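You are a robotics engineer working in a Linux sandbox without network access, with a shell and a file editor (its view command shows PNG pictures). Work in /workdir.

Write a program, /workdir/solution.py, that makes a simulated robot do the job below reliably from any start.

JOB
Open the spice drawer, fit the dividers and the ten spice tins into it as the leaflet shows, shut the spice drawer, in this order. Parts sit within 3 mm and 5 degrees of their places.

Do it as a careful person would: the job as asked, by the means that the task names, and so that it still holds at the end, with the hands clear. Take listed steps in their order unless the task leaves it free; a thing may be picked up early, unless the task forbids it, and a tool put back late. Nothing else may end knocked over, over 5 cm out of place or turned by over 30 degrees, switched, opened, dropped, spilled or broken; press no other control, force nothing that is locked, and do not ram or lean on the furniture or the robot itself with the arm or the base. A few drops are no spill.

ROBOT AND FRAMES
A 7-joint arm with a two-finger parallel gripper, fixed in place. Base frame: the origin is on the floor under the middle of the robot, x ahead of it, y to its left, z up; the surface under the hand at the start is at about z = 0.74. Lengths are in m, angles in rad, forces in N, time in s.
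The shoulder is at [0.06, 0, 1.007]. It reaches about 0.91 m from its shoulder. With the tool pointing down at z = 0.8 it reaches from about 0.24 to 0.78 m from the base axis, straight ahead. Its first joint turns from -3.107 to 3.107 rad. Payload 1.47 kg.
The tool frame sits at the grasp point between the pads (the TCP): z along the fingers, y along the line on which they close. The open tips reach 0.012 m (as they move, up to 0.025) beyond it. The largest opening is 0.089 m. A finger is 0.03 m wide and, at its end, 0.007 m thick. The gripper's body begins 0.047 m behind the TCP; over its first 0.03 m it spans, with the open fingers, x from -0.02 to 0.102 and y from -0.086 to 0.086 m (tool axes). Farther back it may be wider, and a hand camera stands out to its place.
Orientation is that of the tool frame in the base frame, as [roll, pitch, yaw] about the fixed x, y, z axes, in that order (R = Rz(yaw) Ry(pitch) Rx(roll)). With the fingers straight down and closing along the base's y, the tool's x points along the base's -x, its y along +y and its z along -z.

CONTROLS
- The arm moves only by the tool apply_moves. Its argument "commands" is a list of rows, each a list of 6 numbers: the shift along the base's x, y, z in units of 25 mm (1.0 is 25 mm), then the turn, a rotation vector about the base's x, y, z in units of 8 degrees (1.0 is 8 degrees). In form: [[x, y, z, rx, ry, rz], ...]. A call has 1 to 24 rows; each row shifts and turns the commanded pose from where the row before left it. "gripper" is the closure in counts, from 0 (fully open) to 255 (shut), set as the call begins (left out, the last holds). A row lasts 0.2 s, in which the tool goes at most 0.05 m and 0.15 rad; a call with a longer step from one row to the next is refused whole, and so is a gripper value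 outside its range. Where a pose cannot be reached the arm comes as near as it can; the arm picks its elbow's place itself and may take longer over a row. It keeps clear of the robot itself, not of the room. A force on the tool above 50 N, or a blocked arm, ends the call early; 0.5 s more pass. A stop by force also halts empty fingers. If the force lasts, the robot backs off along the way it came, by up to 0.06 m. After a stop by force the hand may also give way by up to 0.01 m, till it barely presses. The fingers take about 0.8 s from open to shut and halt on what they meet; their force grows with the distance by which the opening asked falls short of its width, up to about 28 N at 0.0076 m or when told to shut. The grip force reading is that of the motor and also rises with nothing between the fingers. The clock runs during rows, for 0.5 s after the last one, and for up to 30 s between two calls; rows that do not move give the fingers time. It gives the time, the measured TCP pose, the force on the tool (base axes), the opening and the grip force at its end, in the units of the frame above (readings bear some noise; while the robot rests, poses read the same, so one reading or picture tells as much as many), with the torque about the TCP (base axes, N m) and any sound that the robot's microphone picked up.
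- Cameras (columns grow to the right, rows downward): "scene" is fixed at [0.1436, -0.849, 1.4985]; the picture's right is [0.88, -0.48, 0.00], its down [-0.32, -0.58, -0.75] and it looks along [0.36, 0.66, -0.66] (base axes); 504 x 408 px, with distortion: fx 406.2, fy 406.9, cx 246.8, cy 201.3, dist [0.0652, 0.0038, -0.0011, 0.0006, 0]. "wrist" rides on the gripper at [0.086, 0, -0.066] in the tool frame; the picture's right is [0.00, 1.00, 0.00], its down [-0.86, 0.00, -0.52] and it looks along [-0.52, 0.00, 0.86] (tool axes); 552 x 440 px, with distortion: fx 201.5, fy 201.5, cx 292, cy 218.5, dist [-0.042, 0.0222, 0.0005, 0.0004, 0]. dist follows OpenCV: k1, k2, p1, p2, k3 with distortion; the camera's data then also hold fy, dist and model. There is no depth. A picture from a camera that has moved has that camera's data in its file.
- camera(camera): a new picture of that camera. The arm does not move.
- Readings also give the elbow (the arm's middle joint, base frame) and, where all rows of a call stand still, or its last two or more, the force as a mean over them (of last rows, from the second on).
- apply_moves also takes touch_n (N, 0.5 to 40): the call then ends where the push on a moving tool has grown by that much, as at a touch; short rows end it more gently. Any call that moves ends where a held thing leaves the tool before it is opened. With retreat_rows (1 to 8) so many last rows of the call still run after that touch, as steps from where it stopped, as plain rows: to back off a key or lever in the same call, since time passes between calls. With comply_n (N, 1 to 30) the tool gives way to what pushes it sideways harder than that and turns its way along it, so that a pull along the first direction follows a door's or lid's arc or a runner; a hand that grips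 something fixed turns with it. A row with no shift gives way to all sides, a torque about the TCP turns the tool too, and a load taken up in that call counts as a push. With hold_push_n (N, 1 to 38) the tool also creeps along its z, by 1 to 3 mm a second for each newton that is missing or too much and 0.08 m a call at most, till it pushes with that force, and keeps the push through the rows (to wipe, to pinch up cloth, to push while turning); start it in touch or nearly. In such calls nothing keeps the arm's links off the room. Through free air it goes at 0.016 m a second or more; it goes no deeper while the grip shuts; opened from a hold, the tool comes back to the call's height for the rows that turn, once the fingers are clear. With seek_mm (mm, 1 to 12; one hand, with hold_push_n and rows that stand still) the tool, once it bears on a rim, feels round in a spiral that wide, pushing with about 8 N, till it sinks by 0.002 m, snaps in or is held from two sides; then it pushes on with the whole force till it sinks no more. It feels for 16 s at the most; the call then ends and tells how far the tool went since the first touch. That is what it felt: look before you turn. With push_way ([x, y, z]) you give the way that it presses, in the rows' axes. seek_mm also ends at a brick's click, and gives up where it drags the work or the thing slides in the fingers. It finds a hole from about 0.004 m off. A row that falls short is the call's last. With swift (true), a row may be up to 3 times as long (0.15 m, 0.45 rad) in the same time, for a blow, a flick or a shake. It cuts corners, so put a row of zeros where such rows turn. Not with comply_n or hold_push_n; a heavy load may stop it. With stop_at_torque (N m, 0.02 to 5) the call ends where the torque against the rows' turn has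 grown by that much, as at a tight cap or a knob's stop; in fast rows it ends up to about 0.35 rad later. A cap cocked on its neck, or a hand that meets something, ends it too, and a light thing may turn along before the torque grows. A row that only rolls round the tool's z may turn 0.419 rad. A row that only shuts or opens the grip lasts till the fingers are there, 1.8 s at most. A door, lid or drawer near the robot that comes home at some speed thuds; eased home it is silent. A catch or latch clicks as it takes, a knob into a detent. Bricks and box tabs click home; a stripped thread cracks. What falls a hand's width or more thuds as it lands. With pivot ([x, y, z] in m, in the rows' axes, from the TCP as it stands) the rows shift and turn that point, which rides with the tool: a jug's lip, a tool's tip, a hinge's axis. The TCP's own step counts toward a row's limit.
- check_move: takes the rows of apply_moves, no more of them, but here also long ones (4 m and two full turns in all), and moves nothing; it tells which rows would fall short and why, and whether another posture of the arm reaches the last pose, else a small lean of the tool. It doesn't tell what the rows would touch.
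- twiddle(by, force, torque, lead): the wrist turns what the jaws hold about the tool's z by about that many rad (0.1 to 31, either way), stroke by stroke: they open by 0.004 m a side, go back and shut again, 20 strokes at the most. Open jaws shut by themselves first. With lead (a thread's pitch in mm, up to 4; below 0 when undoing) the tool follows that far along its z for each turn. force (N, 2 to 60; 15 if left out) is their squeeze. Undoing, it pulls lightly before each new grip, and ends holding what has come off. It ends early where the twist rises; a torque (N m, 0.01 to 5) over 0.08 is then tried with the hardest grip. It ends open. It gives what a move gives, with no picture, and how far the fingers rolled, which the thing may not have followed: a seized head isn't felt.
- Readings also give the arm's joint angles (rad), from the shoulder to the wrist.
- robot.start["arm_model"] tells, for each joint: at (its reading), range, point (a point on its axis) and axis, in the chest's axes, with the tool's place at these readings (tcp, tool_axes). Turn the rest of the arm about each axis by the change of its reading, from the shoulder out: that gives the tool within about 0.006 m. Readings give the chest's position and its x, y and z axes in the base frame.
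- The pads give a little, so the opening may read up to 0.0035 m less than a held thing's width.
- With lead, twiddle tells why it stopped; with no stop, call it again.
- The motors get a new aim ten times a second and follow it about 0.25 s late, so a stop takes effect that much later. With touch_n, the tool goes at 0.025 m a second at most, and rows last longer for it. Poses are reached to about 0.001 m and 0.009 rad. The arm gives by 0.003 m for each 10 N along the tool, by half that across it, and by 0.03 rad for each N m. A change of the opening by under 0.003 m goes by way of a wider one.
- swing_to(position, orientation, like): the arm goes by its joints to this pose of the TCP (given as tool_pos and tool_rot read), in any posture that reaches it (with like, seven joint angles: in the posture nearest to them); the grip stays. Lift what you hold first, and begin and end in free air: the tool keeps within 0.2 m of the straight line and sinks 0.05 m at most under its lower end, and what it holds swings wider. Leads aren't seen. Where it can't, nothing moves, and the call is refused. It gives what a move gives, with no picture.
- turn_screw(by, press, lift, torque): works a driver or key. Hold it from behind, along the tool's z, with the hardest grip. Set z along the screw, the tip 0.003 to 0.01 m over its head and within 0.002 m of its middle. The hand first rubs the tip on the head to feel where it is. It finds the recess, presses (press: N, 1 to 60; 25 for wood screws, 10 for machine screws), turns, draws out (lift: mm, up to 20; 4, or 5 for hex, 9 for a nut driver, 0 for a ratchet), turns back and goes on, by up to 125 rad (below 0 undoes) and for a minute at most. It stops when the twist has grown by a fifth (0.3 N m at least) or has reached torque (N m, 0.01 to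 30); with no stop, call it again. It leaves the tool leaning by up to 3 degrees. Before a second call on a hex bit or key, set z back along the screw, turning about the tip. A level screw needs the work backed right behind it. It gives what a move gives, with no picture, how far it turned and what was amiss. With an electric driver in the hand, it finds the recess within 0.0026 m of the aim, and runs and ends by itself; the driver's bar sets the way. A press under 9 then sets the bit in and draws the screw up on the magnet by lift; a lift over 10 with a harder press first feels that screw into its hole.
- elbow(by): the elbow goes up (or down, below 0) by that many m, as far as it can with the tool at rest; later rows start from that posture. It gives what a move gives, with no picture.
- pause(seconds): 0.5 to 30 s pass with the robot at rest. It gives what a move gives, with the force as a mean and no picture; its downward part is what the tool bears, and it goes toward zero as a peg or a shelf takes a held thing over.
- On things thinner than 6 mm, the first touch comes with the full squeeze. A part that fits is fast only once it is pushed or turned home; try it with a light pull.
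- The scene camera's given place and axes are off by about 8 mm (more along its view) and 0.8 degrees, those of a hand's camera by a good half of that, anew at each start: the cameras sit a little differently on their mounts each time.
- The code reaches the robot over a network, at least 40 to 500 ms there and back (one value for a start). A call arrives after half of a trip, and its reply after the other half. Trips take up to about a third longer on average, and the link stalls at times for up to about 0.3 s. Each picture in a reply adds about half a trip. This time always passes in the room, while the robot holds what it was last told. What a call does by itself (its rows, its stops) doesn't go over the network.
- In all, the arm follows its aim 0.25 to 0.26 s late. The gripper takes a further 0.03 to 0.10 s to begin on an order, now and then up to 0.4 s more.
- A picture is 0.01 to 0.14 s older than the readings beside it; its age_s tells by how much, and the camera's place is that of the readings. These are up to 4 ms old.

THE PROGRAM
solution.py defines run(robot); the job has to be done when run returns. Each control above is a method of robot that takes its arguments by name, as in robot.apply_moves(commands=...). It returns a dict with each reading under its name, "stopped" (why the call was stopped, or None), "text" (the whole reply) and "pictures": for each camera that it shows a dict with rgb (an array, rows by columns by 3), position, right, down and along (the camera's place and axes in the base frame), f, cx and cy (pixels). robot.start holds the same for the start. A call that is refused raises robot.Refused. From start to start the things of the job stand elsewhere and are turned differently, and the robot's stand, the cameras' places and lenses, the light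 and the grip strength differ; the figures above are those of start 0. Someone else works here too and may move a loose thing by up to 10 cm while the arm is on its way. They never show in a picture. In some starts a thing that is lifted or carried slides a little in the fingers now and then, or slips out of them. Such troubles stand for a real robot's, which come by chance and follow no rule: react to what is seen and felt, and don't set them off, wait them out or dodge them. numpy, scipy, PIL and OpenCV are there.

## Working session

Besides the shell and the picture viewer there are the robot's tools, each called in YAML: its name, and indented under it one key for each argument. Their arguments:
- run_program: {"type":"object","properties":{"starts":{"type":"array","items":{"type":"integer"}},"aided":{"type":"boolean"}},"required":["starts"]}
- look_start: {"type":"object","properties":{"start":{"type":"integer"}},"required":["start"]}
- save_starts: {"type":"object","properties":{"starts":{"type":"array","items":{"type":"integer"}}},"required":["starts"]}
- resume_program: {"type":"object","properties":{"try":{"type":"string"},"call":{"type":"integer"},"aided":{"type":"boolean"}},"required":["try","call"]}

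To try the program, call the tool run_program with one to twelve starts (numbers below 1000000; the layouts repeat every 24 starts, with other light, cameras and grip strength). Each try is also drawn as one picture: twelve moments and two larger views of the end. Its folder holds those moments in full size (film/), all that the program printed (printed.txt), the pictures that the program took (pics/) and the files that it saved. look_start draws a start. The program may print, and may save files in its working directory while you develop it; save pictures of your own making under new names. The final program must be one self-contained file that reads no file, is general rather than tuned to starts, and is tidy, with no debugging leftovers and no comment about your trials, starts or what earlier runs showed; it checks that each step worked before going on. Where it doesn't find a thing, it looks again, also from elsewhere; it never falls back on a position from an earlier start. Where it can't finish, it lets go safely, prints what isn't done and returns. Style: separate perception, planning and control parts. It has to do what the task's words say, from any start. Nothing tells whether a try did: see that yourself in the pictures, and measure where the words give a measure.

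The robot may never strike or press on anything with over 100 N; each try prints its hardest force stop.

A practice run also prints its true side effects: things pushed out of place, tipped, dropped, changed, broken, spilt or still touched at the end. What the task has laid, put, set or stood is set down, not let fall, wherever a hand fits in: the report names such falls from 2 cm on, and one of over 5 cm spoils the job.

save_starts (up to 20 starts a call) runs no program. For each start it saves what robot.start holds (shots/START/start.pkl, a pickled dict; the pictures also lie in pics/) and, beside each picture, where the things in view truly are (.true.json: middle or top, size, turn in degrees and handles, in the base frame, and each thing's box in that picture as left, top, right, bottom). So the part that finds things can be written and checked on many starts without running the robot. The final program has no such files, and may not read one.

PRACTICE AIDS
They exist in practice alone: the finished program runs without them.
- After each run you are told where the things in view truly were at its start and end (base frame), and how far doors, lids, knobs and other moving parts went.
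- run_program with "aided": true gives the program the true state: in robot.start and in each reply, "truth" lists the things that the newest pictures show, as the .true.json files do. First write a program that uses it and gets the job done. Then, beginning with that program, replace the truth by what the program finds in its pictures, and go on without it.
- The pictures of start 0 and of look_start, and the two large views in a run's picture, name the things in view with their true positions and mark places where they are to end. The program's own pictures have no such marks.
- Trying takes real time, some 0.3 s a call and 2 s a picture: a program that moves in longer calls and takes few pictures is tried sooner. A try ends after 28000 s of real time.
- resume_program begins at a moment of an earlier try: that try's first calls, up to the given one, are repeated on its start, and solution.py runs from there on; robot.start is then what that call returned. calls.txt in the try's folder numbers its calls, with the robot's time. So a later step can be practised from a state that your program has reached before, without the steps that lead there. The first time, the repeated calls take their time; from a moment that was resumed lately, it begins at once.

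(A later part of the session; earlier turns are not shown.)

```bash
cd /workdir && cat src/a_base.py src/d_control.py src/z_dev.py
```

```text
"""Open the spice drawer, fit its dividers and ten tins as the leaflet shows, and shut it.

The file has five parts: measures of the parts, geometry, perception, planning and control, and
then the job that ties them together. Lengths are in m, angles in rad and forces in N.
"""
from copy import copy
from dataclasses import dataclass, field, replace
from functools import lru_cache, partial
from itertools import product

import cv2
import numpy as np
from scipy import ndimage
from scipy.optimize import linear_sum_assignment
from scipy.spatial.transform import Rotation

# ======================================================================================
# Measures of the parts
# ======================================================================================
# The cabinet's frame has its origin under the middle of the shut drawer's handle, x into the
# cabinet, y to the left and z as in the base frame.

TABLE_Z = 0.74
TABLE_X, TABLE_Y = (-0.265, 0.43), (-0.635, 0.63)
CABINET_X, CABINET_HALF, CABINET_TOP, BOARD = (0.040, 0.252), 0.2053, 0.854, 0.014
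HANDLE_Z, HANDLE_HALF, HANDLE_RADIUS = 0.798, 0.129, 0.007
PANEL_X, PANEL_HALF, PANEL_Z = (0.0424, 0.0579), 0.1897, (0.747, 0.838)
TRAY_X, TRAY_HALF, TRAY_FLOOR, TRAY_TOP = (0.063, 0.186), 0.1575, 0.762, 0.8085
BACK_WALL, SIDE_WALL = 0.008, 0.0095
TRAY_MIDDLE = sum(TRAY_X) / 2
TRAVEL = 0.175
GUIDE_PITCH = 0.0642
LEAFLET_FOOT, LEAFLET_Y, LEAFLET_LEAN, LEAFLET_HEIGHT = 0.165, (0.22, 0.65), 0.546, 0.31
PLAN_PITCH = 0.0234

LONG, SHORT, THICK, HIGH, NOTCH = 0.313, 0.121, 0.006, 0.040, 0.009
RACK_HALF, RACK_FLOOR, RACK_TOP, RACK_PITCH, RIB_PAIR = (0.055, 0.103), 0.748, 0.760, 0.042, 0.018
TIN_RADIUS, BODY_RADIUS, TIN_HEIGHT, LID_HEIGHT = 0.023, 0.0221, 0.060, 0.014

# Lid colours, as red, green and blue relative to the table's.
TIN_COLOURS = {
    "paprika": (0.85, 0.27, 0.27), "basil": (0.39, 0.65, 0.43), "salt": (1.11, 1.17, 1.25),
    "sumac": (0.51, 0.36, 0.80), "curry": (1.08, 0.96, 0.28), "poppy seed": (0.29, 0.47, 0.91),
    "turmeric": (1.08, 0.59, 0.30), "pepper": (0.28, 0.29, 0.33), "mint": (0.34, 0.73, 0.82),
    "cinnamon": (0.55, 0.40, 0.32),
}

SHOULDER = np.array([0.06, 0.0, 1.007])
UPPER_ARM, FOREARM, WRIST_OFFSET, WRIST_TO_TCP = 0.2977, 0.3512, 0.076, 0.2467
FULL_OPENING = 0.089
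BODY_RIM = (0.042, 0.0, -0.047)     # where the gripper's body cuts off the wrist camera's sight

# ======================================================================================
# Geometry
# ======================================================================================

X, Y, Z = np.eye(3)


def wrap(angle):
    return (angle + np.pi) % (2 * np.pi) - np.pi


def turn(vector):
    """The rotation matrix of a rotation vector."""
    return cv2.Rodrigues(np.asarray(vector, float))[0]


def turn_vector(matrix):
    return Rotation.from_matrix(matrix).as_rotvec()


def unit(v):
    return v / (np.linalg.norm(v, axis=-1, keepdims=True) + 1e-12)


def heading(angle):
    return np.array([np.cos(angle), np.sin(angle), 0.0])


def bearing(point):
    """The direction in which the shoulder sees a point."""
    return np.arctan2(point[1] - SHOULDER[1], point[0] - SHOULDER[0])


@dataclass(frozen=True, eq=False)
class Pose:
    """A place p and axes R (as columns)."""
    p: np.ndarray
    R: np.ndarray

    @staticmethod
    def upright(x, y, z=0.0, yaw=0.0):
        return Pose(np.array([x, y, z], float), turn(yaw * Z))

    @property
    def yaw(self):
        return np.arctan2(self.R[1, 0], self.R[0, 0])

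    def __matmul__(self, other):
        return Pose(self.p + self.R @ other.p, self.R @ other.R)

    def inverse(self):
        return Pose(-self.R.T @ self.p, self.R.T)

    def world(self, local):
        return np.asarray(local, float) @ self.R.T + self.p

    def local(self, world):
        return (np.asarray(world, float) - self.p) @ self.R

    def shifted(self, by):
        return Pose(self.p + by, self.R)

    def at_height(self, z):
        return self.shifted((z - self.p[2]) * Z)

    def nudged(self, step):
        """Shifted by step[:3] and turned by step[3:], both in its own axes."""
        return self @ Pose(np.asarray(step[:3], float), turn(step[3:]))


def hand_pose(point, yaw, lean=0.0, way=None):
    """The tool at a point, its camera facing along yaw, its fingers leant towards way."""
    way = bearing(point) if way is None else way
    down = turn(yaw * Z) @ np.diag([-1.0, 1.0, -1.0])
    return Pose(np.asarray(point, float), turn(lean * heading(way - np.pi / 2)) @ down)


class Box:
    def __init__(self, pose, half):
        self.pose, self.half = pose, np.asarray(half, float)

    @staticmethod
    def between(frame, low, high):
        low, high = np.minimum(low, high), np.maximum(low, high)
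        return Box(Pose(frame.world((low + high) / 2), frame.R), (high - low) / 2)

    def excess(self, points):
        return np.abs(self.pose.local(points)) - self.half

    def distance(self, points):
        """Signed distance of points from the surface."""
        over = self.excess(points)
        return np.linalg.norm(np.maximum(over, 0), axis=-1) + np.minimum(over.max(-1), 0)

    def crossing(self, start, ways, half):
        """The part of each ray start + t * way that runs inside, as first and last t."""
        a, b = (-half - start) / (ways + 1e-12), (half - start) / (ways + 1e-12)
        return np.minimum(a, b).max(-1), np.maximum(a, b).min(-1)

    def hides(self, eye, points, skin=0.0005):
        start = self.pose.local(eye)
        first, last = self.crossing(start, self.pose.local(points) - start, self.half - skin)
        return (first < last) & (first < 1) & (last > 0)

    def corners(self):
        return self.pose.world(self.half * np.array(list(product((-1, 1), repeat=3))))

    def surface(self, step=0.01):
        ticks = [np.linspace(-h, h, int(2 * h / step) + 2) for h in self.half]
        grid = np.array(list(product(*ticks)))
        return self.pose.world(grid[(np.abs(grid) >= self.half - 1e-9).any(1)])


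class Cylinder(Box):
    """Round about its pose's z; half is (radius, radius, half height)."""

    def excess(self, points):
        q = self.pose.local(points)
        return np.stack([np.hypot(q[..., 0], q[..., 1]), np.abs(q[..., 2])], -1) - self.half[1:]

    def crossing(self, start, ways, half):
        first, last = super().crossing(start, ways, half)
        a, b = (ways[:, :2] ** 2).sum(1) + 1e-12, ways[:, :2] @ start[:2]
        root = np.sqrt(np.maximum(b * b - a * (start[:2] @ start[:2] - half[0] ** 2), 0))
        return np.maximum(first, (-b - root) / a), np.minimum(last, (-b + root) / a)

    def surface(self, step=0.01):
        return self.pose.world([self.half * (np.cos(a), np.sin(a), z)
                                for a in np.arange(16) * np.pi / 8 for z in (-1, -0.33, 0.33, 1)])


def tin_solid(pose):
    return Cylinder(pose, (TIN_RADIUS, TIN_RADIUS, TIN_HEIGHT / 2))


def divider_solid(pose, length):
    return Box(pose, (length / 2, THICK / 2, HIGH / 2))


def tip_reach(opening):
    """How far the fingertips stand out beyond the TCP; they swing on a parallelogram."""
    return np.sqrt(0.055 ** 2 - (opening / 2 - 0.009) ** 2) - 0.030


def finger_solids(tool, opening):
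    """Boxes that enclose the pads, the fingers' backs, their joints and their links."""
    gap, tip = opening / 2, tip_reach(opening)
    spans = [((-0.015, gap, tip - 0.014), (0.015, gap + 0.007, tip)),
             ((-0.015, gap, tip - 0.056), (0.015, gap + 0.014, tip - 0.014)),
             ((-0.018, gap + 0.005, tip - 0.056), (0.018, gap + 0.023, tip - 0.038)),
             ((-0.018, gap * 0.6 + 0.005, -0.060), (0.018, gap + 0.033, tip - 0.050)),
             ((-0.018, gap * 0.6 + 0.005, -0.075), (0.018, gap * 0.6 + 0.060, tip - 0.060))]
    return [Box.between(tool, np.multiply(low, (1, s, 1)), np.multiply(high, (1, s, 1))) for low, high in spans for s in (-1, 1)]


def hand_solids(tool, opening):
    """The fingers, the gripper's body and its camera."""
    spans = [((-0.022, -0.062, -0.080), (0.022, 0.062, -0.047)),
             ((-0.040, -0.060, -0.150), (0.040, 0.060, -0.077)),
             ((0.020, -0.030, -0.095), (0.103, 0.030, -0.047))]
    return finger_solids(tool, opening) + [Box.between(tool, np.array(low), np.array(high)) for low, high in spans]


def drawer_frame(cabinet, slide):
    return cabinet.shifted(-slide * cabinet.R[:, 0])


def furniture_solids(cabinet, slide):
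    """The cabinet, and the drawer's handle, front panel, floor and walls."""
    drawer, outer = drawer_frame(cabinet, slide), TRAY_HALF + SIDE_WALL
    back, r = TRAY_X[1] + BACK_WALL, HANDLE_RADIUS
    spans = [((-r, -HANDLE_HALF - r, HANDLE_Z - r), (r, HANDLE_HALF + r, HANDLE_Z + r)),
             ((PANEL_X[0], -PANEL_HALF, PANEL_Z[0]), (PANEL_X[1], PANEL_HALF, PANEL_Z[1])),
             ((PANEL_X[1], -outer, PANEL_Z[0]), (back, outer, TRAY_FLOOR)),
             ((PANEL_X[1], -outer, TRAY_FLOOR), (TRAY_X[0], outer, TRAY_TOP)),
             ((TRAY_X[1], -outer, TRAY_FLOOR), (back, outer, TRAY_TOP))]
    for s in (-1, 1):
        spans += [((PANEL_X[1], s * TRAY_HALF, TRAY_FLOOR), (back, s * outer, TRAY_TOP)),
                  ((0, s * HANDLE_HALF - r, HANDLE_Z - r), (PANEL_X[0], s * HANDLE_HALF + r, HANDLE_Z + r))]
    case = Box.between(cabinet, np.array([CABINET_X[0], -CABINET_HALF, TABLE_Z]),
                       np.array([CABINET_X[1], CABINET_HALF, CABINET_TOP]))
    return [case] + [Box.between(drawer, np.array(low), np.array(high)) for low, high in spans]


def leaflet_frame(cabinet):
    """x runs to the reader's right and y down the sheet, from the middle of its foot."""
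    down = -np.array([np.sin(LEAFLET_LEAN), 0, np.cos(LEAFLET_LEAN)])
    return cabinet @ Pose(np.array([LEAFLET_FOOT, np.mean(LEAFLET_Y), TABLE_Z]),
                          np.column_stack([-Y, down, np.cross(-Y, down)]))


def divider_places(drawer):
    """Where the long divider and the four short ones belong, with their lengths."""
    z = TRAY_FLOOR + HIGH / 2
    places = [(drawer @ Pose.upright(TRAY_MIDDLE, 0, z, np.pi / 2), LONG)]
    return places + [(drawer @ Pose.upright(TRAY_MIDDLE, (1.5 - k) * GUIDE_PITCH, z, np.pi), SHORT) for k in range(4)]


def cell_place(drawer, cell):
    """The middle of a tin in its cell; cells count from the left, the back row first."""
    row, column = divmod(cell, 5)
    from_middle = (TRAY_X[1] - TRAY_MIDDLE + THICK / 2) / 2
    return drawer @ Pose.upright(TRAY_MIDDLE + from_middle * (1 - 2 * row), (2 - column) * GUIDE_PITCH,
                                 TRAY_FLOOR + TIN_HEIGHT / 2, np.pi)


def rack_slot(rack, index):
    """The middle of a divider in one of the rack's five slots; the rack's x runs along them."""
    return rack @ Pose.upright(0, (index - 2) * RACK_PITCH, RACK_FLOOR + HIGH / 2)


def rack_solid(rack):
    return Box.between(rack, np.array([-RACK_HALF[0], -RACK_HALF[1], TABLE_Z]), np.array([*RACK_HALF, RACK_TOP]))


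# ======================================================================================
# Control
# ======================================================================================

class Slipped(Exception):
    """The part has left the fingers."""


class Unfinished(Exception):
    """The job cannot go on."""


class Arm:
    """The arm, its gripper and its cameras. A stride is the way that the tool goes in one row."""
    BRISK, LADEN, SLOW, CREEP = 0.047, 0.036, 0.01, 0.002
    REST = [0.0] * 6

    def __init__(self, robot):
        self.robot, self.state = robot, robot.start
        self.camera = Camera()
        self.on_tool = self.pose.inverse() @ View(robot.start["pictures"]["wrist"], self.camera).given
        self.gripped = None     # the width of what the fingers hold

    @property
    def pose(self):
        return Pose(np.array(self.state["tool_pos"], float), Rotation.from_euler("xyz", self.state["tool_rot"]).as_matrix())

    @property
    def opening(self):
        return self.state["width"]

    @property
    def elbow_astray(self):
        return abs(wrap(self.state["joint angles"][2])) > 0.6

    def look(self):
        return View(self.robot.camera(camera="wrist")["pictures"]["wrist"], self.camera, self.on_tool, self.opening)

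    def look_at_scene(self):
        return View(self.robot.camera(camera="scene")["pictures"]["scene"], Camera())

    def send(self, rows, **options):
        """Run rows; tells whether they were stopped early."""
        for first in range(0, len(rows), 24):
            self.state = self.robot.apply_moves(commands=rows[first:first + 24], **options)
            stopped = self.state["stopped"] is not None
            if self.gripped and stopped and "touch_n" not in options:
                self.state = self.robot.apply_moves(commands=[self.REST] * 2)
            if self.gripped and self.opening < self.gripped - 0.003:
                self.gripped = None
                raise Slipped
            if stopped:
                return True
        return False

    def move(self, goals, stride=None, touch=None, opening=None):
        """Go through these poses in turn; tells whether the move was stopped early."""
        stride = stride or (self.LADEN if self.gripped else self.BRISK)
        rows, here = [], self.pose
        for goal in goals:
            if np.linalg.norm(goal.p - here.p) < 0.004 and goal is not goals[-1] and np.allclose(goal.R, here.R, atol=0.02):
                continue
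            rows += [self.REST] if rows else []
            for pose in way_between(here, goal, stride):
                rows.append([*((pose.p - here.p) / 0.025).tolist(), *(turn_vector(pose.R @ here.R.T) / np.radians(8)).tolist()])
                here = pose
        options = {} if touch is None else {"touch_n": touch}
        if opening is not None:
            options["gripper"] = self.counts(opening)
        return self.send(rows, **options)

    def settle(self, goal, tolerance, marks=((0, 0, 0),), tries=4):
        """Correct the pose till these points in the tool's frame are over their places; gives the miss left."""
        for attempt in range(tries + 1):
            miss = np.linalg.norm((self.pose.world(marks) - goal.world(marks)) * (1, 1, 0.4), axis=1).max()
            if miss < tolerance or attempt == tries:
                return miss
            self.move([goal])

    def swing(self, point):
        """Go by the joints to a high point, with the hand upright and the elbow up."""
        tool = hand_pose(point, bearing(point) + np.pi)
        self.state = self.robot.swing_to(position=tool.p.tolist(), orientation=Rotation.from_matrix(tool.R).as_euler("xyz").tolist(),
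                                         like=[float(bearing(point)), -0.2, 0.0, 1.9, 0.0, 1.4, 0.0])

    @staticmethod
    def counts(opening):
        return int(np.clip(round(255 * (1 - opening / FULL_OPENING)), 0, 255))

    def open(self, opening):
        self.gripped = None
        self.send([self.REST], gripper=self.counts(opening))

    def squeeze(self, width):
        """Shut the fingers; tells whether they hold something of about this width."""
        self.send([self.REST], gripper=255)
        holds = width - 0.0035 < self.opening < width + 0.003
        self.gripped = self.opening if holds else None
        return holds


# ---------------- development wrapper (not part of the final program) ----------------
import pickle, time, traceback, os
np.set_printoptions(suppress=True, precision=1, linewidth=220)
LOG = []
def log(*a):
    with open('dev.txt', 'a') as f: print(*a, file=f)
class Recorder:
    def __init__(s, robot):
        s.r, s.start, s.Refused, s.n = robot, robot.start, robot.Refused, 0
        s.truth = robot.start.get('truth', [])
        s.f = open('rec.pkl', 'wb'); s.dump('start', {}, robot.start)
    def dump(s, name, k, r):
        r = dict(r)
        if r.get('pictures'):
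            r['pictures'] = {c: {**p, 'rgb': cv2.imencode('.png', np.asarray(p['rgb'], np.uint8))[1]} for c, p in r['pictures'].items()}
        pickle.dump((name, k, r), s.f); s.f.flush()
    def __getattr__(s, name):
        def call(**k):
            r = getattr(s.r, name)(**k); s.n += 1; s.dump(name, k, r)
            s.truth = r.get('truth', s.truth)
            return r
        return call
def instrument(rec):
    def short(x):
        if isinstance(x, Pose): return f"P{x.p*1e3}y{np.degrees(x.yaw):.1f}"
        if isinstance(x, (View, np.ndarray, partial)) or callable(x): return '.'
        if isinstance(x, (list, tuple)): return '[' + ','.join(short(y) for y in x[:4]) + ']'
        if isinstance(x, float): return f'{x:.4f}'
        return str(x)
    depth = [0]
    def trace(cls, name):
        f = getattr(cls, name)
        def g(self, *a, **k):
            log(f"{'  '*depth[0]}> {name} {' '.join(short(x) for x in a)} #{rec.n}"); depth[0] += 1
            try: r = f(self, *a, **k)
            finally: depth[0] -= 1
            if r is not None and not isinstance(r, View): log(f"{'  '*depth[0]}< {name} {short(r)}")
            return r
        setattr(cls, name, g)
    for name, f in list(vars(Job).items()):
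        if callable(f) and name not in ('__init__', 'loose_tins', 'rise', 'travel', 'keep_drawer_open'): trace(Job, name)
    move = Arm.move
    def logged_move(self, goals, stride=None, touch=None, opening=None):
        try: return move(self, goals, stride, touch, opening)
        finally:
            g, s = goals[-1], self.state
            held = ''
            if self.gripped and rec.truth:
                t = min(rec.truth, key=lambda t: np.linalg.norm(self.pose.p - t['centre']))
                held = f" {t['name']} in tool {self.pose.local(t['centre'])*1e3} tilt {t.get('tilt')}"
            log(f"{'  '*depth[0]}#{rec.n} t{s['time']:.0f} to {g.p*1e3} err {(self.pose.p-g.p)*1e3} {np.degrees(turn_vector(self.pose.R@g.R.T))} F{s['wrist_force']} T{s['wrist_torque']} w{s['width']*1e3:.1f}"
                f" q3 {s['joint angles'][2]:.2f} q7 {s['joint angles'][6]:.2f}{held} {'STOP '+s['stopped'][:90] if s['stopped'] else ''}")
    Arm.move = logged_move
    def watch(name, show):
        f = globals()[name]
        def g(*a, **k):
            t = time.process_time(); r = f(*a, **k); log(f"{'  '*depth[0]}= {name} {show(r, a)} ({time.process_time()-t:.1f}s)"); return r
        globals()[name] = g
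    def off(p, word):
        L = [t for t in rec.truth if word in t['name']]
        if not L: return f'{p.p*1e3}'
        return f"err{(p.p-min(L, key=lambda t: np.linalg.norm(p.p-t['centre']))['centre'])*1e3}"
    watch('search_cabinet', lambda r, a: f'{short(r[0])} {r[1]:.2f}')
    watch('calibrate', lambda r, a: f"{short(r[0])} slide {r[1]*1e3:.1f} sup {r[2].support:.2f} cam {a[0][0].camera.error*1e3} true {[(t['handles'], t['now']) for t in rec.truth if 'handles' in t]}")
    watch('read_plan', lambda r, a: r)
    watch('locate_rack', lambda r, a: f'{short(r[0])} {r[1]:.2f}')
    watch('locate_tins', lambda r, a: ' '.join(f'{n} {off(p, n)}' for n, p in r.items()))
    watch('measure_slide', lambda r, a: f"{r[0]*1e3:.2f} sup {r[1].support:.2f} n {r[1].count} true {[t['now'] for t in rec.truth if 'now' in t]}")
    watch('fit_held', lambda r, a: f"moved {a[1].local(r[0].p)*1e3} {np.degrees(turn_vector(a[1].R.T@r[0].R))} sup {r[1].support:.2f} {off(r[0], '')}")
    watch('fit_standing_divider', lambda r, a: f"moved {a[1].local(r[0].p)*1e3} {np.degrees(wrap(r[0].yaw-a[1].yaw)):.1f} sup {r[1].support:.2f} {off(r[0], 'divider')}")
    watch('plan_rack_place', lambda r, a: short(r))
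    watch('tins_to_move', lambda r, a: r)
final_run = run
def run(robot):
    rec = Recorder(robot); instrument(rec)
    shut = Job.shut_drawer
    def shut_drawer(self):
        w = self.world; self.look_from(-0.09, 0, 0.97, np.pi)
        dr = [t for t in rec.truth if 'handles' in t]
        for t in rec.truth:
            if 'divider' in t['name'] or 'tin' in t['name']: log('FINAL', t['name'], w.drawer.local(t['centre'])*1e3, t.get('tilt'), round(t.get('yaw', 0)-np.degrees(w.cabinet.yaw), 1))
        shut(self)
    Job.shut_drawer = shut_drawer
    try: final_run(rec)
    except Exception: print(traceback.format_exc()[-1500:])
    print('calls', rec.n)
```

```bash
cd /workdir && cat src/e_job.py
```

```text
# ======================================================================================
# The job
# ======================================================================================

# Where the hand looks from, in the cabinet's frame: x, y, z and the yaw of its camera.
CABINET_VIEWS = [(-0.02, -0.14, 1.02, np.pi / 2), (0.0, 0.0, 1.0, np.pi), (-0.02, 0.14, 1.02, -np.pi / 2)]
LEAFLET_VIEWS = [(-0.03, 0.29, 1.0, -np.pi / 2), (0.02, 0.24, 0.97, -np.pi / 2), (0.0, 0.15, 1.0, np.pi / 2)]
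TIN_VIEWS = [(-0.09, -0.06, 1.0, np.pi), (-0.06, -0.38, 1.0, 2.5), (0.06, -0.36, 1.0, np.pi / 2)]
DRAWER_VIEWS = [(-0.07, -0.03, 0.94, -np.pi / 2), (-0.09, 0.0, 0.93, np.pi), (-0.07, 0.03, 0.94, np.pi / 2)]


class Job:
    def __init__(self, robot):
        self.arm, self.world = Arm(robot), World()
        self.first_scene = View(robot.start["pictures"]["scene"], Camera())
        self.plan = None            # the tins' names, cell by cell
        self.rack_home = None       # where the rack stood, while it is out of the drawer's way
        self.shut_views = []

    # ---- Getting about ----

    def travel(self, goal, opening=None, load=np.zeros((0, 3)), without=()):
        arm = self.arm
        route = plan_route(arm.pose, goal, max(arm.opening, opening or 0), self.world.obstacles(without), load)
        if arm.move(route, opening=opening):
            raise Unfinished("the arm met something on its way")
        if np.linalg.norm(arm.pose.p - route[-1].p) > 0.012:
            arm.move(route[-1:])

    def rise(self, by, stride=None):
        self.arm.move([drawn_in(self.arm.pose.shifted(by * Z))], stride)

    def go_home(self):
        self.arm.move([drawn_in(self.arm.pose.at_height(max(self.arm.pose.p[2], 1.04)))])
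        self.arm.swing(self.world.cabinet.world((-0.17, 0.05, 1.1)))

    def look_from(self, x, y, z, yaw):
        cabinet = self.world.cabinet
        self.travel(viewpoint(cabinet.world((x, y, z)), cabinet.yaw + yaw), None if self.arm.gripped else FULL_OPENING)
        return self.arm.look()

    def take(self, grasp, width, opening, tolerance=0.0012):
        """Come down round a part and grip it; tells whether it is held."""
        arm = self.arm
        arm.move([grasp.shifted(0.03 * Z)], opening=opening)
        arm.settle(grasp.shifted(0.03 * Z), 0.002, tries=2)
        arm.move([grasp], touch=4)
        if arm.pose.p[2] < grasp.p[2] + 0.004:
            arm.settle(grasp, tolerance, tries=2)
            if arm.squeeze(width):
                return True
            arm.open(opening)
        self.rise(HOVER)
        return False

    # ---- Finding things ----

    def find_cabinet(self):
        """Find the cabinet from afar, then measure it, and the wrist camera's mount, from three sides."""
        world, views = self.world, [self.first_scene]
        for _ in range(3):
            world.cabinet, score = search_cabinet(views)
            self.go_home()
            if score < 0.7:
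                world.cabinet, _ = search_cabinet([self.arm.look_at_scene()])
            self.shut_views = [self.look_from(*spot) for spot in CABINET_VIEWS]
            rough, _ = search_cabinet(self.shut_views, world.cabinet)
            world.cabinet, _, fit = calibrate(self.shut_views, [], rough, 0.0, (10, 7, 5, 4, 3, 2, 2))
            if fit.support > 0.6:
                world.white = table_colour(self.shut_views, world.cabinet, 0.0)
                return
            self.arm.camera.error, views = np.zeros(6), []
            for angle in np.radians([-60, -15, 30, 75]):
                self.arm.move([drawn_in(self.arm.pose.at_height(1.15))])
                self.arm.swing(SHOULDER + 0.55 * heading(angle) + 0.15 * Z)
                views.append(self.arm.look())
        raise Unfinished("the spice drawer was not found")

    def read_leaflet(self):
        for spot in LEAFLET_VIEWS:
            view = self.look_from(*spot)
            if self.world.rack is None:
                self.spot_rack(view)
            self.plan = read_plan(view, self.world.cabinet, self.world.white)
            if self.plan:
                return
        raise Unfinished("the leaflet could not be read")

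    def spot_rack(self, view, near=None):
        """Look for the rack in a view, on the cabinet's left or near a guess; tells whether it is there."""
        world = self.world
        if near is None:
            plane, yaws = Plane(world.cabinet, (-0.42, 0.3), (-0.1, 0.65), 0.003), world.cabinet.yaw + np.radians(np.arange(-60, 61, 2))
        else:
            plane, yaws = Plane(near, (-0.2, 0.2), (-0.2, 0.2), 0.002), near.yaw + np.radians(np.arange(-14, 15, 2))
        rack, score = locate_rack(view, plane, yaws, world.racked, world.white, world.hiders())
        if score > 0.4:
            world.rack = rack
        return score > 0.4

    def find_rack(self):
        for spot in [(-0.1, 0.3, 1.02, np.pi), *LEAFLET_VIEWS]:
            if self.spot_rack(self.look_from(*spot)):
                return
        raise Unfinished("the rack with the dividers was not found")

    def find_tins(self, names):
        """Look over the table till these tins are all found."""
        world, views = self.world, []
        plane = Plane(world.cabinet.at_height(TABLE_Z + TIN_HEIGHT), (TABLE_X[0] - 0.02, 0.38), (TABLE_Y[0] - 0.02, TABLE_Y[1]), 0.002)
        further = [(-0.1, 0.3, 1.0, np.pi)], [(-0.12, -0.2, 0.95, np.pi / 2), (-0.15, -0.5, 0.95, 2.3)], [(0.12, -0.3, 0.98, 1.2)]
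        for spots in (TIN_VIEWS, *further):
            views += [self.look_from(*spot) for spot in spots]
            found = locate_tins(views, plane, names, world.white, world.hiders(names) + world.rack_solids())
            world.tins.update(found)
            if len(found) == len(names):
                return
        raise Unfinished("no sight of: " + ", ".join(name for name in names if name not in found))

    def spot_tin(self, name, within):
        """Look for a tin near where it is thought to be; tells whether it is there."""
        world = self.world
        plane = Plane(world.tins[name].shifted(TIN_HEIGHT / 2 * Z), (-within, within), (-within, within), 0.0015)
        found = locate_tins([self.arm.look()], plane, [name], world.white, world.hiders([name]))
        world.tins.update(found)
        return bool(found)

    def loose_tins(self):
        return [name for name in TIN_COLOURS if name not in self.world.tins or not self.world.in_tray(name)]

    def check_slide(self, view, solids=()):
        world = self.world
        fits = [measure_slide(view, world.cabinet, world.slide + more, [*world.tin_solids(), *solids]) for more in (0, -0.006, -0.012)]
        slide, fit = max(fits, key=lambda pair: pair[1].support)
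        if fit.support > 0.5:
            world.move_drawer(slide)

    # ---- The rack ----

    def drag_rack(self, goal):
        arm, world = self.arm, self.world
        for _ in range(5):
            self.travel(rack_grasp(world.rack).shifted(0.1 * Z), RIB_PAIR + 0.011)
            expected = world.rack
            if not self.spot_rack(arm.look(), expected):
                self.find_rack()
            elif np.linalg.norm(world.rack.world((0, 0.1, 0)) - goal.world((0, 0.1, 0))) + np.linalg.norm(world.rack.p - goal.p) < 0.01:
                return
            elif np.linalg.norm(world.rack.p - expected.p) < 0.015 and self.take(rack_grasp(world.rack), RIB_PAIR, RIB_PAIR + 0.011):
                held = arm.pose.inverse() @ world.rack
                try:
                    arm.move([goal @ held.inverse()], arm.SLOW, touch=12)
                    arm.settle(goal @ held.inverse(), 0.002, tries=1)
                except Slipped:
                    pass
                world.rack = Pose.upright(*(arm.pose @ held).p[:2], 0, (arm.pose @ held).yaw)
                arm.open(RIB_PAIR + 0.011)
        raise Unfinished("the rack could not be moved")

    def make_way(self):
        """Move the rack and the tins out of the drawer's way, and look that it is clear."""
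        world = self.world
        for _ in range(4):
            place = plan_rack_place(world)
            if place is None:
                raise Unfinished("there is no room for the rack beside the open drawer")
            in_way, rack_stays = tins_to_move(world), np.allclose(place.p, world.rack.p) and np.allclose(place.R, world.rack.R)
            if rack_stays and not in_way:
                return
            if not rack_stays:
                self.rack_home = self.rack_home or world.rack
                self.drag_rack(place)
            for name in in_way:
                self.park_tin(name)
            self.find_tins(list(TIN_COLOURS))
        raise Unfinished("the drawer's way could not be cleared")

    def return_rack(self):
        if self.rack_home is not None:
            self.drag_rack(self.rack_home)

    # ---- The drawer ----

    def slide_drawer(self, slide):
        """Take the handle, bring the drawer near one end of its travel and ease it against the stop."""
        arm, world = self.arm, self.world
        grasp = handle_grasp(world)
        self.travel(grasp.shifted(0.09 * Z), HANDLE_OPENING)
        if not self.take(grasp, 2 * HANDLE_RADIUS, HANDLE_OPENING, 0.002):
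            return
        start, before, outward = arm.pose, world.slide, -world.cabinet.R[:, 0]
        beyond = 0.004 if slide else -0.004
        try:
            arm.move([start.shifted((slide - before - 2 * beyond) * outward)], touch=10)
            arm.move([start.shifted((slide - before + beyond) * outward)], arm.CREEP / 2, touch=5)
        except Slipped:
            pass
        world.move_drawer(float(np.clip(before + (arm.pose.p - start.p) @ outward, 0, TRAVEL)))
        arm.open(HANDLE_OPENING)
        self.rise(0.09)

    def open_drawer(self):
        world = self.world
        for _ in range(3):
            self.slide_drawer(TRAVEL)
            if world.slide > TRAVEL - 0.01:
                views = [self.look_from(*spot) for spot in DRAWER_VIEWS]
                world.cabinet, slide, fit = calibrate(self.shut_views, views, world.cabinet, world.slide, (6, 4, 3, 2, 2), world.tin_solids())
                world.move_drawer(slide)
                if fit.support > 0.6 and slide > TRAVEL - 0.005:
                    return
        raise Unfinished("the drawer did not open")

    def keep_drawer_open(self):
        if self.world.slide < TRAVEL - 0.006:
            self.slide_drawer(TRAVEL)

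    def shut_drawer(self):
        world = self.world
        for _ in range(3):
            self.slide_drawer(0.0)
            self.check_slide(self.look_from(-0.06, 0.0, 0.93, -np.pi / 2))
            if world.slide < 0.002:
                return
        raise Unfinished("the drawer did not shut")

    # ---- The dividers ----

    def take_divider(self, slot):
        """Grip the divider in a slot of the rack; gives its pose in the tool's frame, or None."""
        arm, world, length = self.arm, self.world, self.world.racked[slot]
        planned = racked_grasp(world, slot)
        if planned is None:
            raise Unfinished("a divider cannot be grasped")
        self.travel(planned.shifted(HOVER * Z), DIVIDER_OPENING)
        view, expected = arm.look(), rack_slot(world.rack, slot)
        if not self.spot_rack(view, world.rack):
            self.find_rack()
            return None
        pose, fit = fit_standing_divider([wood_view(view, world.white)], rack_slot(world.rack, slot), length, world.hiders())
        if fit.support < 0.7 or np.linalg.norm(pose.p - expected.p) > 0.008 or abs(wrap(pose.yaw - expected.yaw)) > 0.1:
            return None
        grasp = pose @ expected.inverse() @ planned
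        if not self.take(grasp, THICK, DIVIDER_OPENING):
            return None
        return arm.pose.inverse() @ Pose.upright(*pose.p, hand_angles(arm.pose)[0])

    def see_held_divider(self, held, length):
        view = self.arm.look()
        pose, fit = fit_held(wood_view(view, self.world.white), view.tool @ held, partial(divider_outline, length),
                             partial(divider_solid, length=length))
        self.check_slide(view, [divider_solid(pose, length)])
        return view.tool.inverse() @ pose if fit.support > 0.6 else held

    def insert_divider(self, index, held):
        """Lower the held divider into its guides, feeling for them where it catches; tells whether it is down."""
        arm, world = self.arm, self.world
        place, length = divider_places(world.drawer)[index]
        self.travel(place.at_height(PANEL_Z[1] + HIGH / 2 + 0.008) @ held.inverse(), load=divider_solid(held, length).surface())
        for along, across in [(0, 0), (1.2, 0), (-1.2, 0), (0, 1.3), (0, -1.3), (2.4, 0), (-2.4, 0), (0, 0), (1.2, 1.3), (-1.2, -1.3)]:
            held = self.see_held_divider(held, length)
            place = divider_places(world.drawer)[index][0] @ Pose.upright(along / 1000, across / 1000)
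            ends = held.world([(s * length / 2, 0, -HIGH / 2) for s in (-1, 1)])
            arm.move([place.at_height(TRAY_TOP + HIGH / 2 + 0.008) @ held.inverse()], touch=4)
            above = place.at_height(TRAY_TOP + HIGH / 2 + 0.003) @ held.inverse()
            arm.settle(above, 0.0005, ends, 6)
            height = np.inf
            while True:
                arm.move([place.shifted(-0.003 * Z) @ held.inverse()], touch=4)
                height, before = (arm.pose @ held).p[2] - place.p[2], height
                if height < 0.002:
                    return True
                if height > before - 0.002 or height > HIGH - 0.002:
                    break
            arm.move([arm.pose.at_height(above.p[2] + 0.005)], arm.SLOW)
        return False

    def divider_seated(self, index):
        world = self.world
        place, length = divider_places(world.drawer)[index]
        pose, fit = fit_standing_divider([wood_view(self.arm.look(), world.white)], place, length, world.hiders())
        return fit.support > 0.6 and np.linalg.norm(pose.p - place.p) < 0.003

    def fit_divider(self, index):
        arm, world = self.arm, self.world
        for _ in range(8):
            self.keep_drawer_open()
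            slot = max(world.racked)
            held = self.take_divider(slot)
            if held is None:
                continue
            del world.racked[slot]
            try:
                self.rise(0.025, arm.SLOW)
                if not self.insert_divider(index, held):
                    break
            except Slipped:
                break
            arm.open(DIVIDER_RELEASE)
            self.rise(0.07)
            if self.divider_seated(index):
                world.fitted.add(index)
                return
            break
        raise Unfinished("a divider could not be fitted")

    # ---- The tins ----

    def take_tin(self, name, choose_grasp):
        """Follow a tin to where it is now and grip it; gives its pose in the tool's frame, or None if no grasp suits."""
        arm, world = self.arm, self.world
        for _ in range(8):
            planned, expected = choose_grasp(world, name), world.tins[name]
            if planned is None:
                return None
            self.travel(planned.shifted(HOVER * Z), TIN_OPENING)
            if not self.spot_tin(name, 0.15):
                self.find_tins(self.loose_tins())
                continue
            moved = world.tins[name].p - expected.p
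            if np.linalg.norm(moved) > 0.006:
                continue
            if self.take(planned.shifted(moved), 2 * TIN_RADIUS, TIN_OPENING):
                return arm.pose.inverse() @ Pose.upright(*world.tins[name].p, hand_angles(arm.pose)[0])
            self.find_tins(self.loose_tins())
        raise Unfinished(f"the {name} tin could not be gripped")

    def set_tin_down(self, name, tool, held, tolerance):
        """Lower the held tin till it stands and let go; tells whether it reached the height of its place."""
        arm = self.arm
        foot = held.world([(0, 0, -TIN_HEIGHT / 2)])
        if not arm.move([tool.shifted(0.005 * Z)], touch=3):
            arm.settle(tool.shifted(0.004 * Z), tolerance, foot)
            arm.move([arm.pose.at_height(tool.p[2] - 0.004)], arm.CREEP, touch=2.5)
        if arm.pose.p[2] > tool.p[2] + 0.014:
            return False
        self.world.tins[name] = Pose.upright(*(arm.pose @ held).p[:2], (tool @ held).p[2])
        arm.open(TIN_RELEASE)
        self.rise(HOVER)
        return True

    def park_tin(self, name):
        """Move a tin to a free place on the table, if the hand can get at it."""
        world = self.world
        held = self.take_tin(name, any_tin_grasp)
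        try:
            while held is not None:
                tool = plan_parking(world, name, held)
                if tool is None:
                    raise Unfinished(f"there is no room for the {name} tin")
                self.travel(tool.shifted(0.025 * Z), load=tin_solid(held).surface(), without=[name])
                if self.set_tin_down(name, tool, held, 0.002):
                    return
                self.find_tins([other for other in self.loose_tins() if other != name])
        except Slipped:
            self.find_tins(self.loose_tins())

    def place_tin(self, name, cell, held):
        arm, world = self.arm, self.world
        above = cell_place(world.drawer, cell).at_height(PANEL_Z[1] + TIN_HEIGHT / 2)
        self.travel(above @ held.inverse(), load=tin_solid(held).surface(), without=[name])
        for _ in range(3):
            view = arm.look()
            pose, fit = fit_held(view, view.tool @ held, tin_outline)
            held = view.tool.inverse() @ pose if fit.support > 0.5 else held
            self.check_slide(view, [tin_solid(pose)])
            tool = cell_place(world.drawer, cell) @ held.inverse()
            arm.move([tool.shifted(0.048 * Z)])
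            if self.set_tin_down(name, tool, held, 0.0006):
                return
            arm.move([above @ held.inverse()])
        raise Unfinished(f"the {name} tin does not go into its cell")

    def tin_miss(self, name, cell):
        return np.linalg.norm(self.world.tins[name].p - cell_place(self.world.drawer, cell).p)

    def fit_tin(self, name, cell):
        world = self.world
        for _ in range(8):
            self.keep_drawer_open()
            held = self.take_tin(name, partial(upright_tin_grasp, depth=CELL_GRIP))
            if held is None:
                self.park_tin(name)
                continue
            try:
                self.place_tin(name, cell, held)
            except Slipped:
                self.find_tins(self.loose_tins())
                continue
            if self.spot_tin(name, 0.045) and self.tin_miss(name, cell) < 0.0018:
                return
        raise Unfinished(f"the {name} tin could not be fitted")

    # ---- The whole ----

    def survey(self):
        self.find_cabinet()
        self.read_leaflet()
        if self.world.rack is None:
            self.find_rack()
        self.find_tins(list(TIN_COLOURS))

    def fit_dividers(self):
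        for index in range(5):
            self.fit_divider(index)

    def fit_tins(self):
        for cell, name in enumerate(self.plan):
            self.fit_tin(name, cell)

    def withdraw(self):
        """Set down whatever is still held, and take the hand away."""
        arm = self.arm
        if arm.gripped:
            width, arm.gripped = arm.gripped, None
            arm.move([arm.pose.at_height(TABLE_Z + 0.03)], touch=3)
            arm.open(width + 0.01)
        arm.move([drawn_in(arm.pose.at_height(max(arm.pose.p[2], 1.03)))])


def run(robot):
    job = Job(robot)
    steps = [("look over the table", job.survey), ("clear the drawer's way", job.make_way), ("open the drawer", job.open_drawer),
             ("fit the dividers", job.fit_dividers), ("fit the tins", job.fit_tins), ("shut the drawer", job.shut_drawer),
             ("put the rack back", job.return_rack)]
    try:
        while steps:
            steps[0][1]()
            print("Done:", steps.pop(0)[0])
    except (Unfinished, robot.Refused) as trouble:
        print(f"Stopped, as {trouble}. Not done:", "; ".join(step for step, _ in steps))
    job.withdraw()
```

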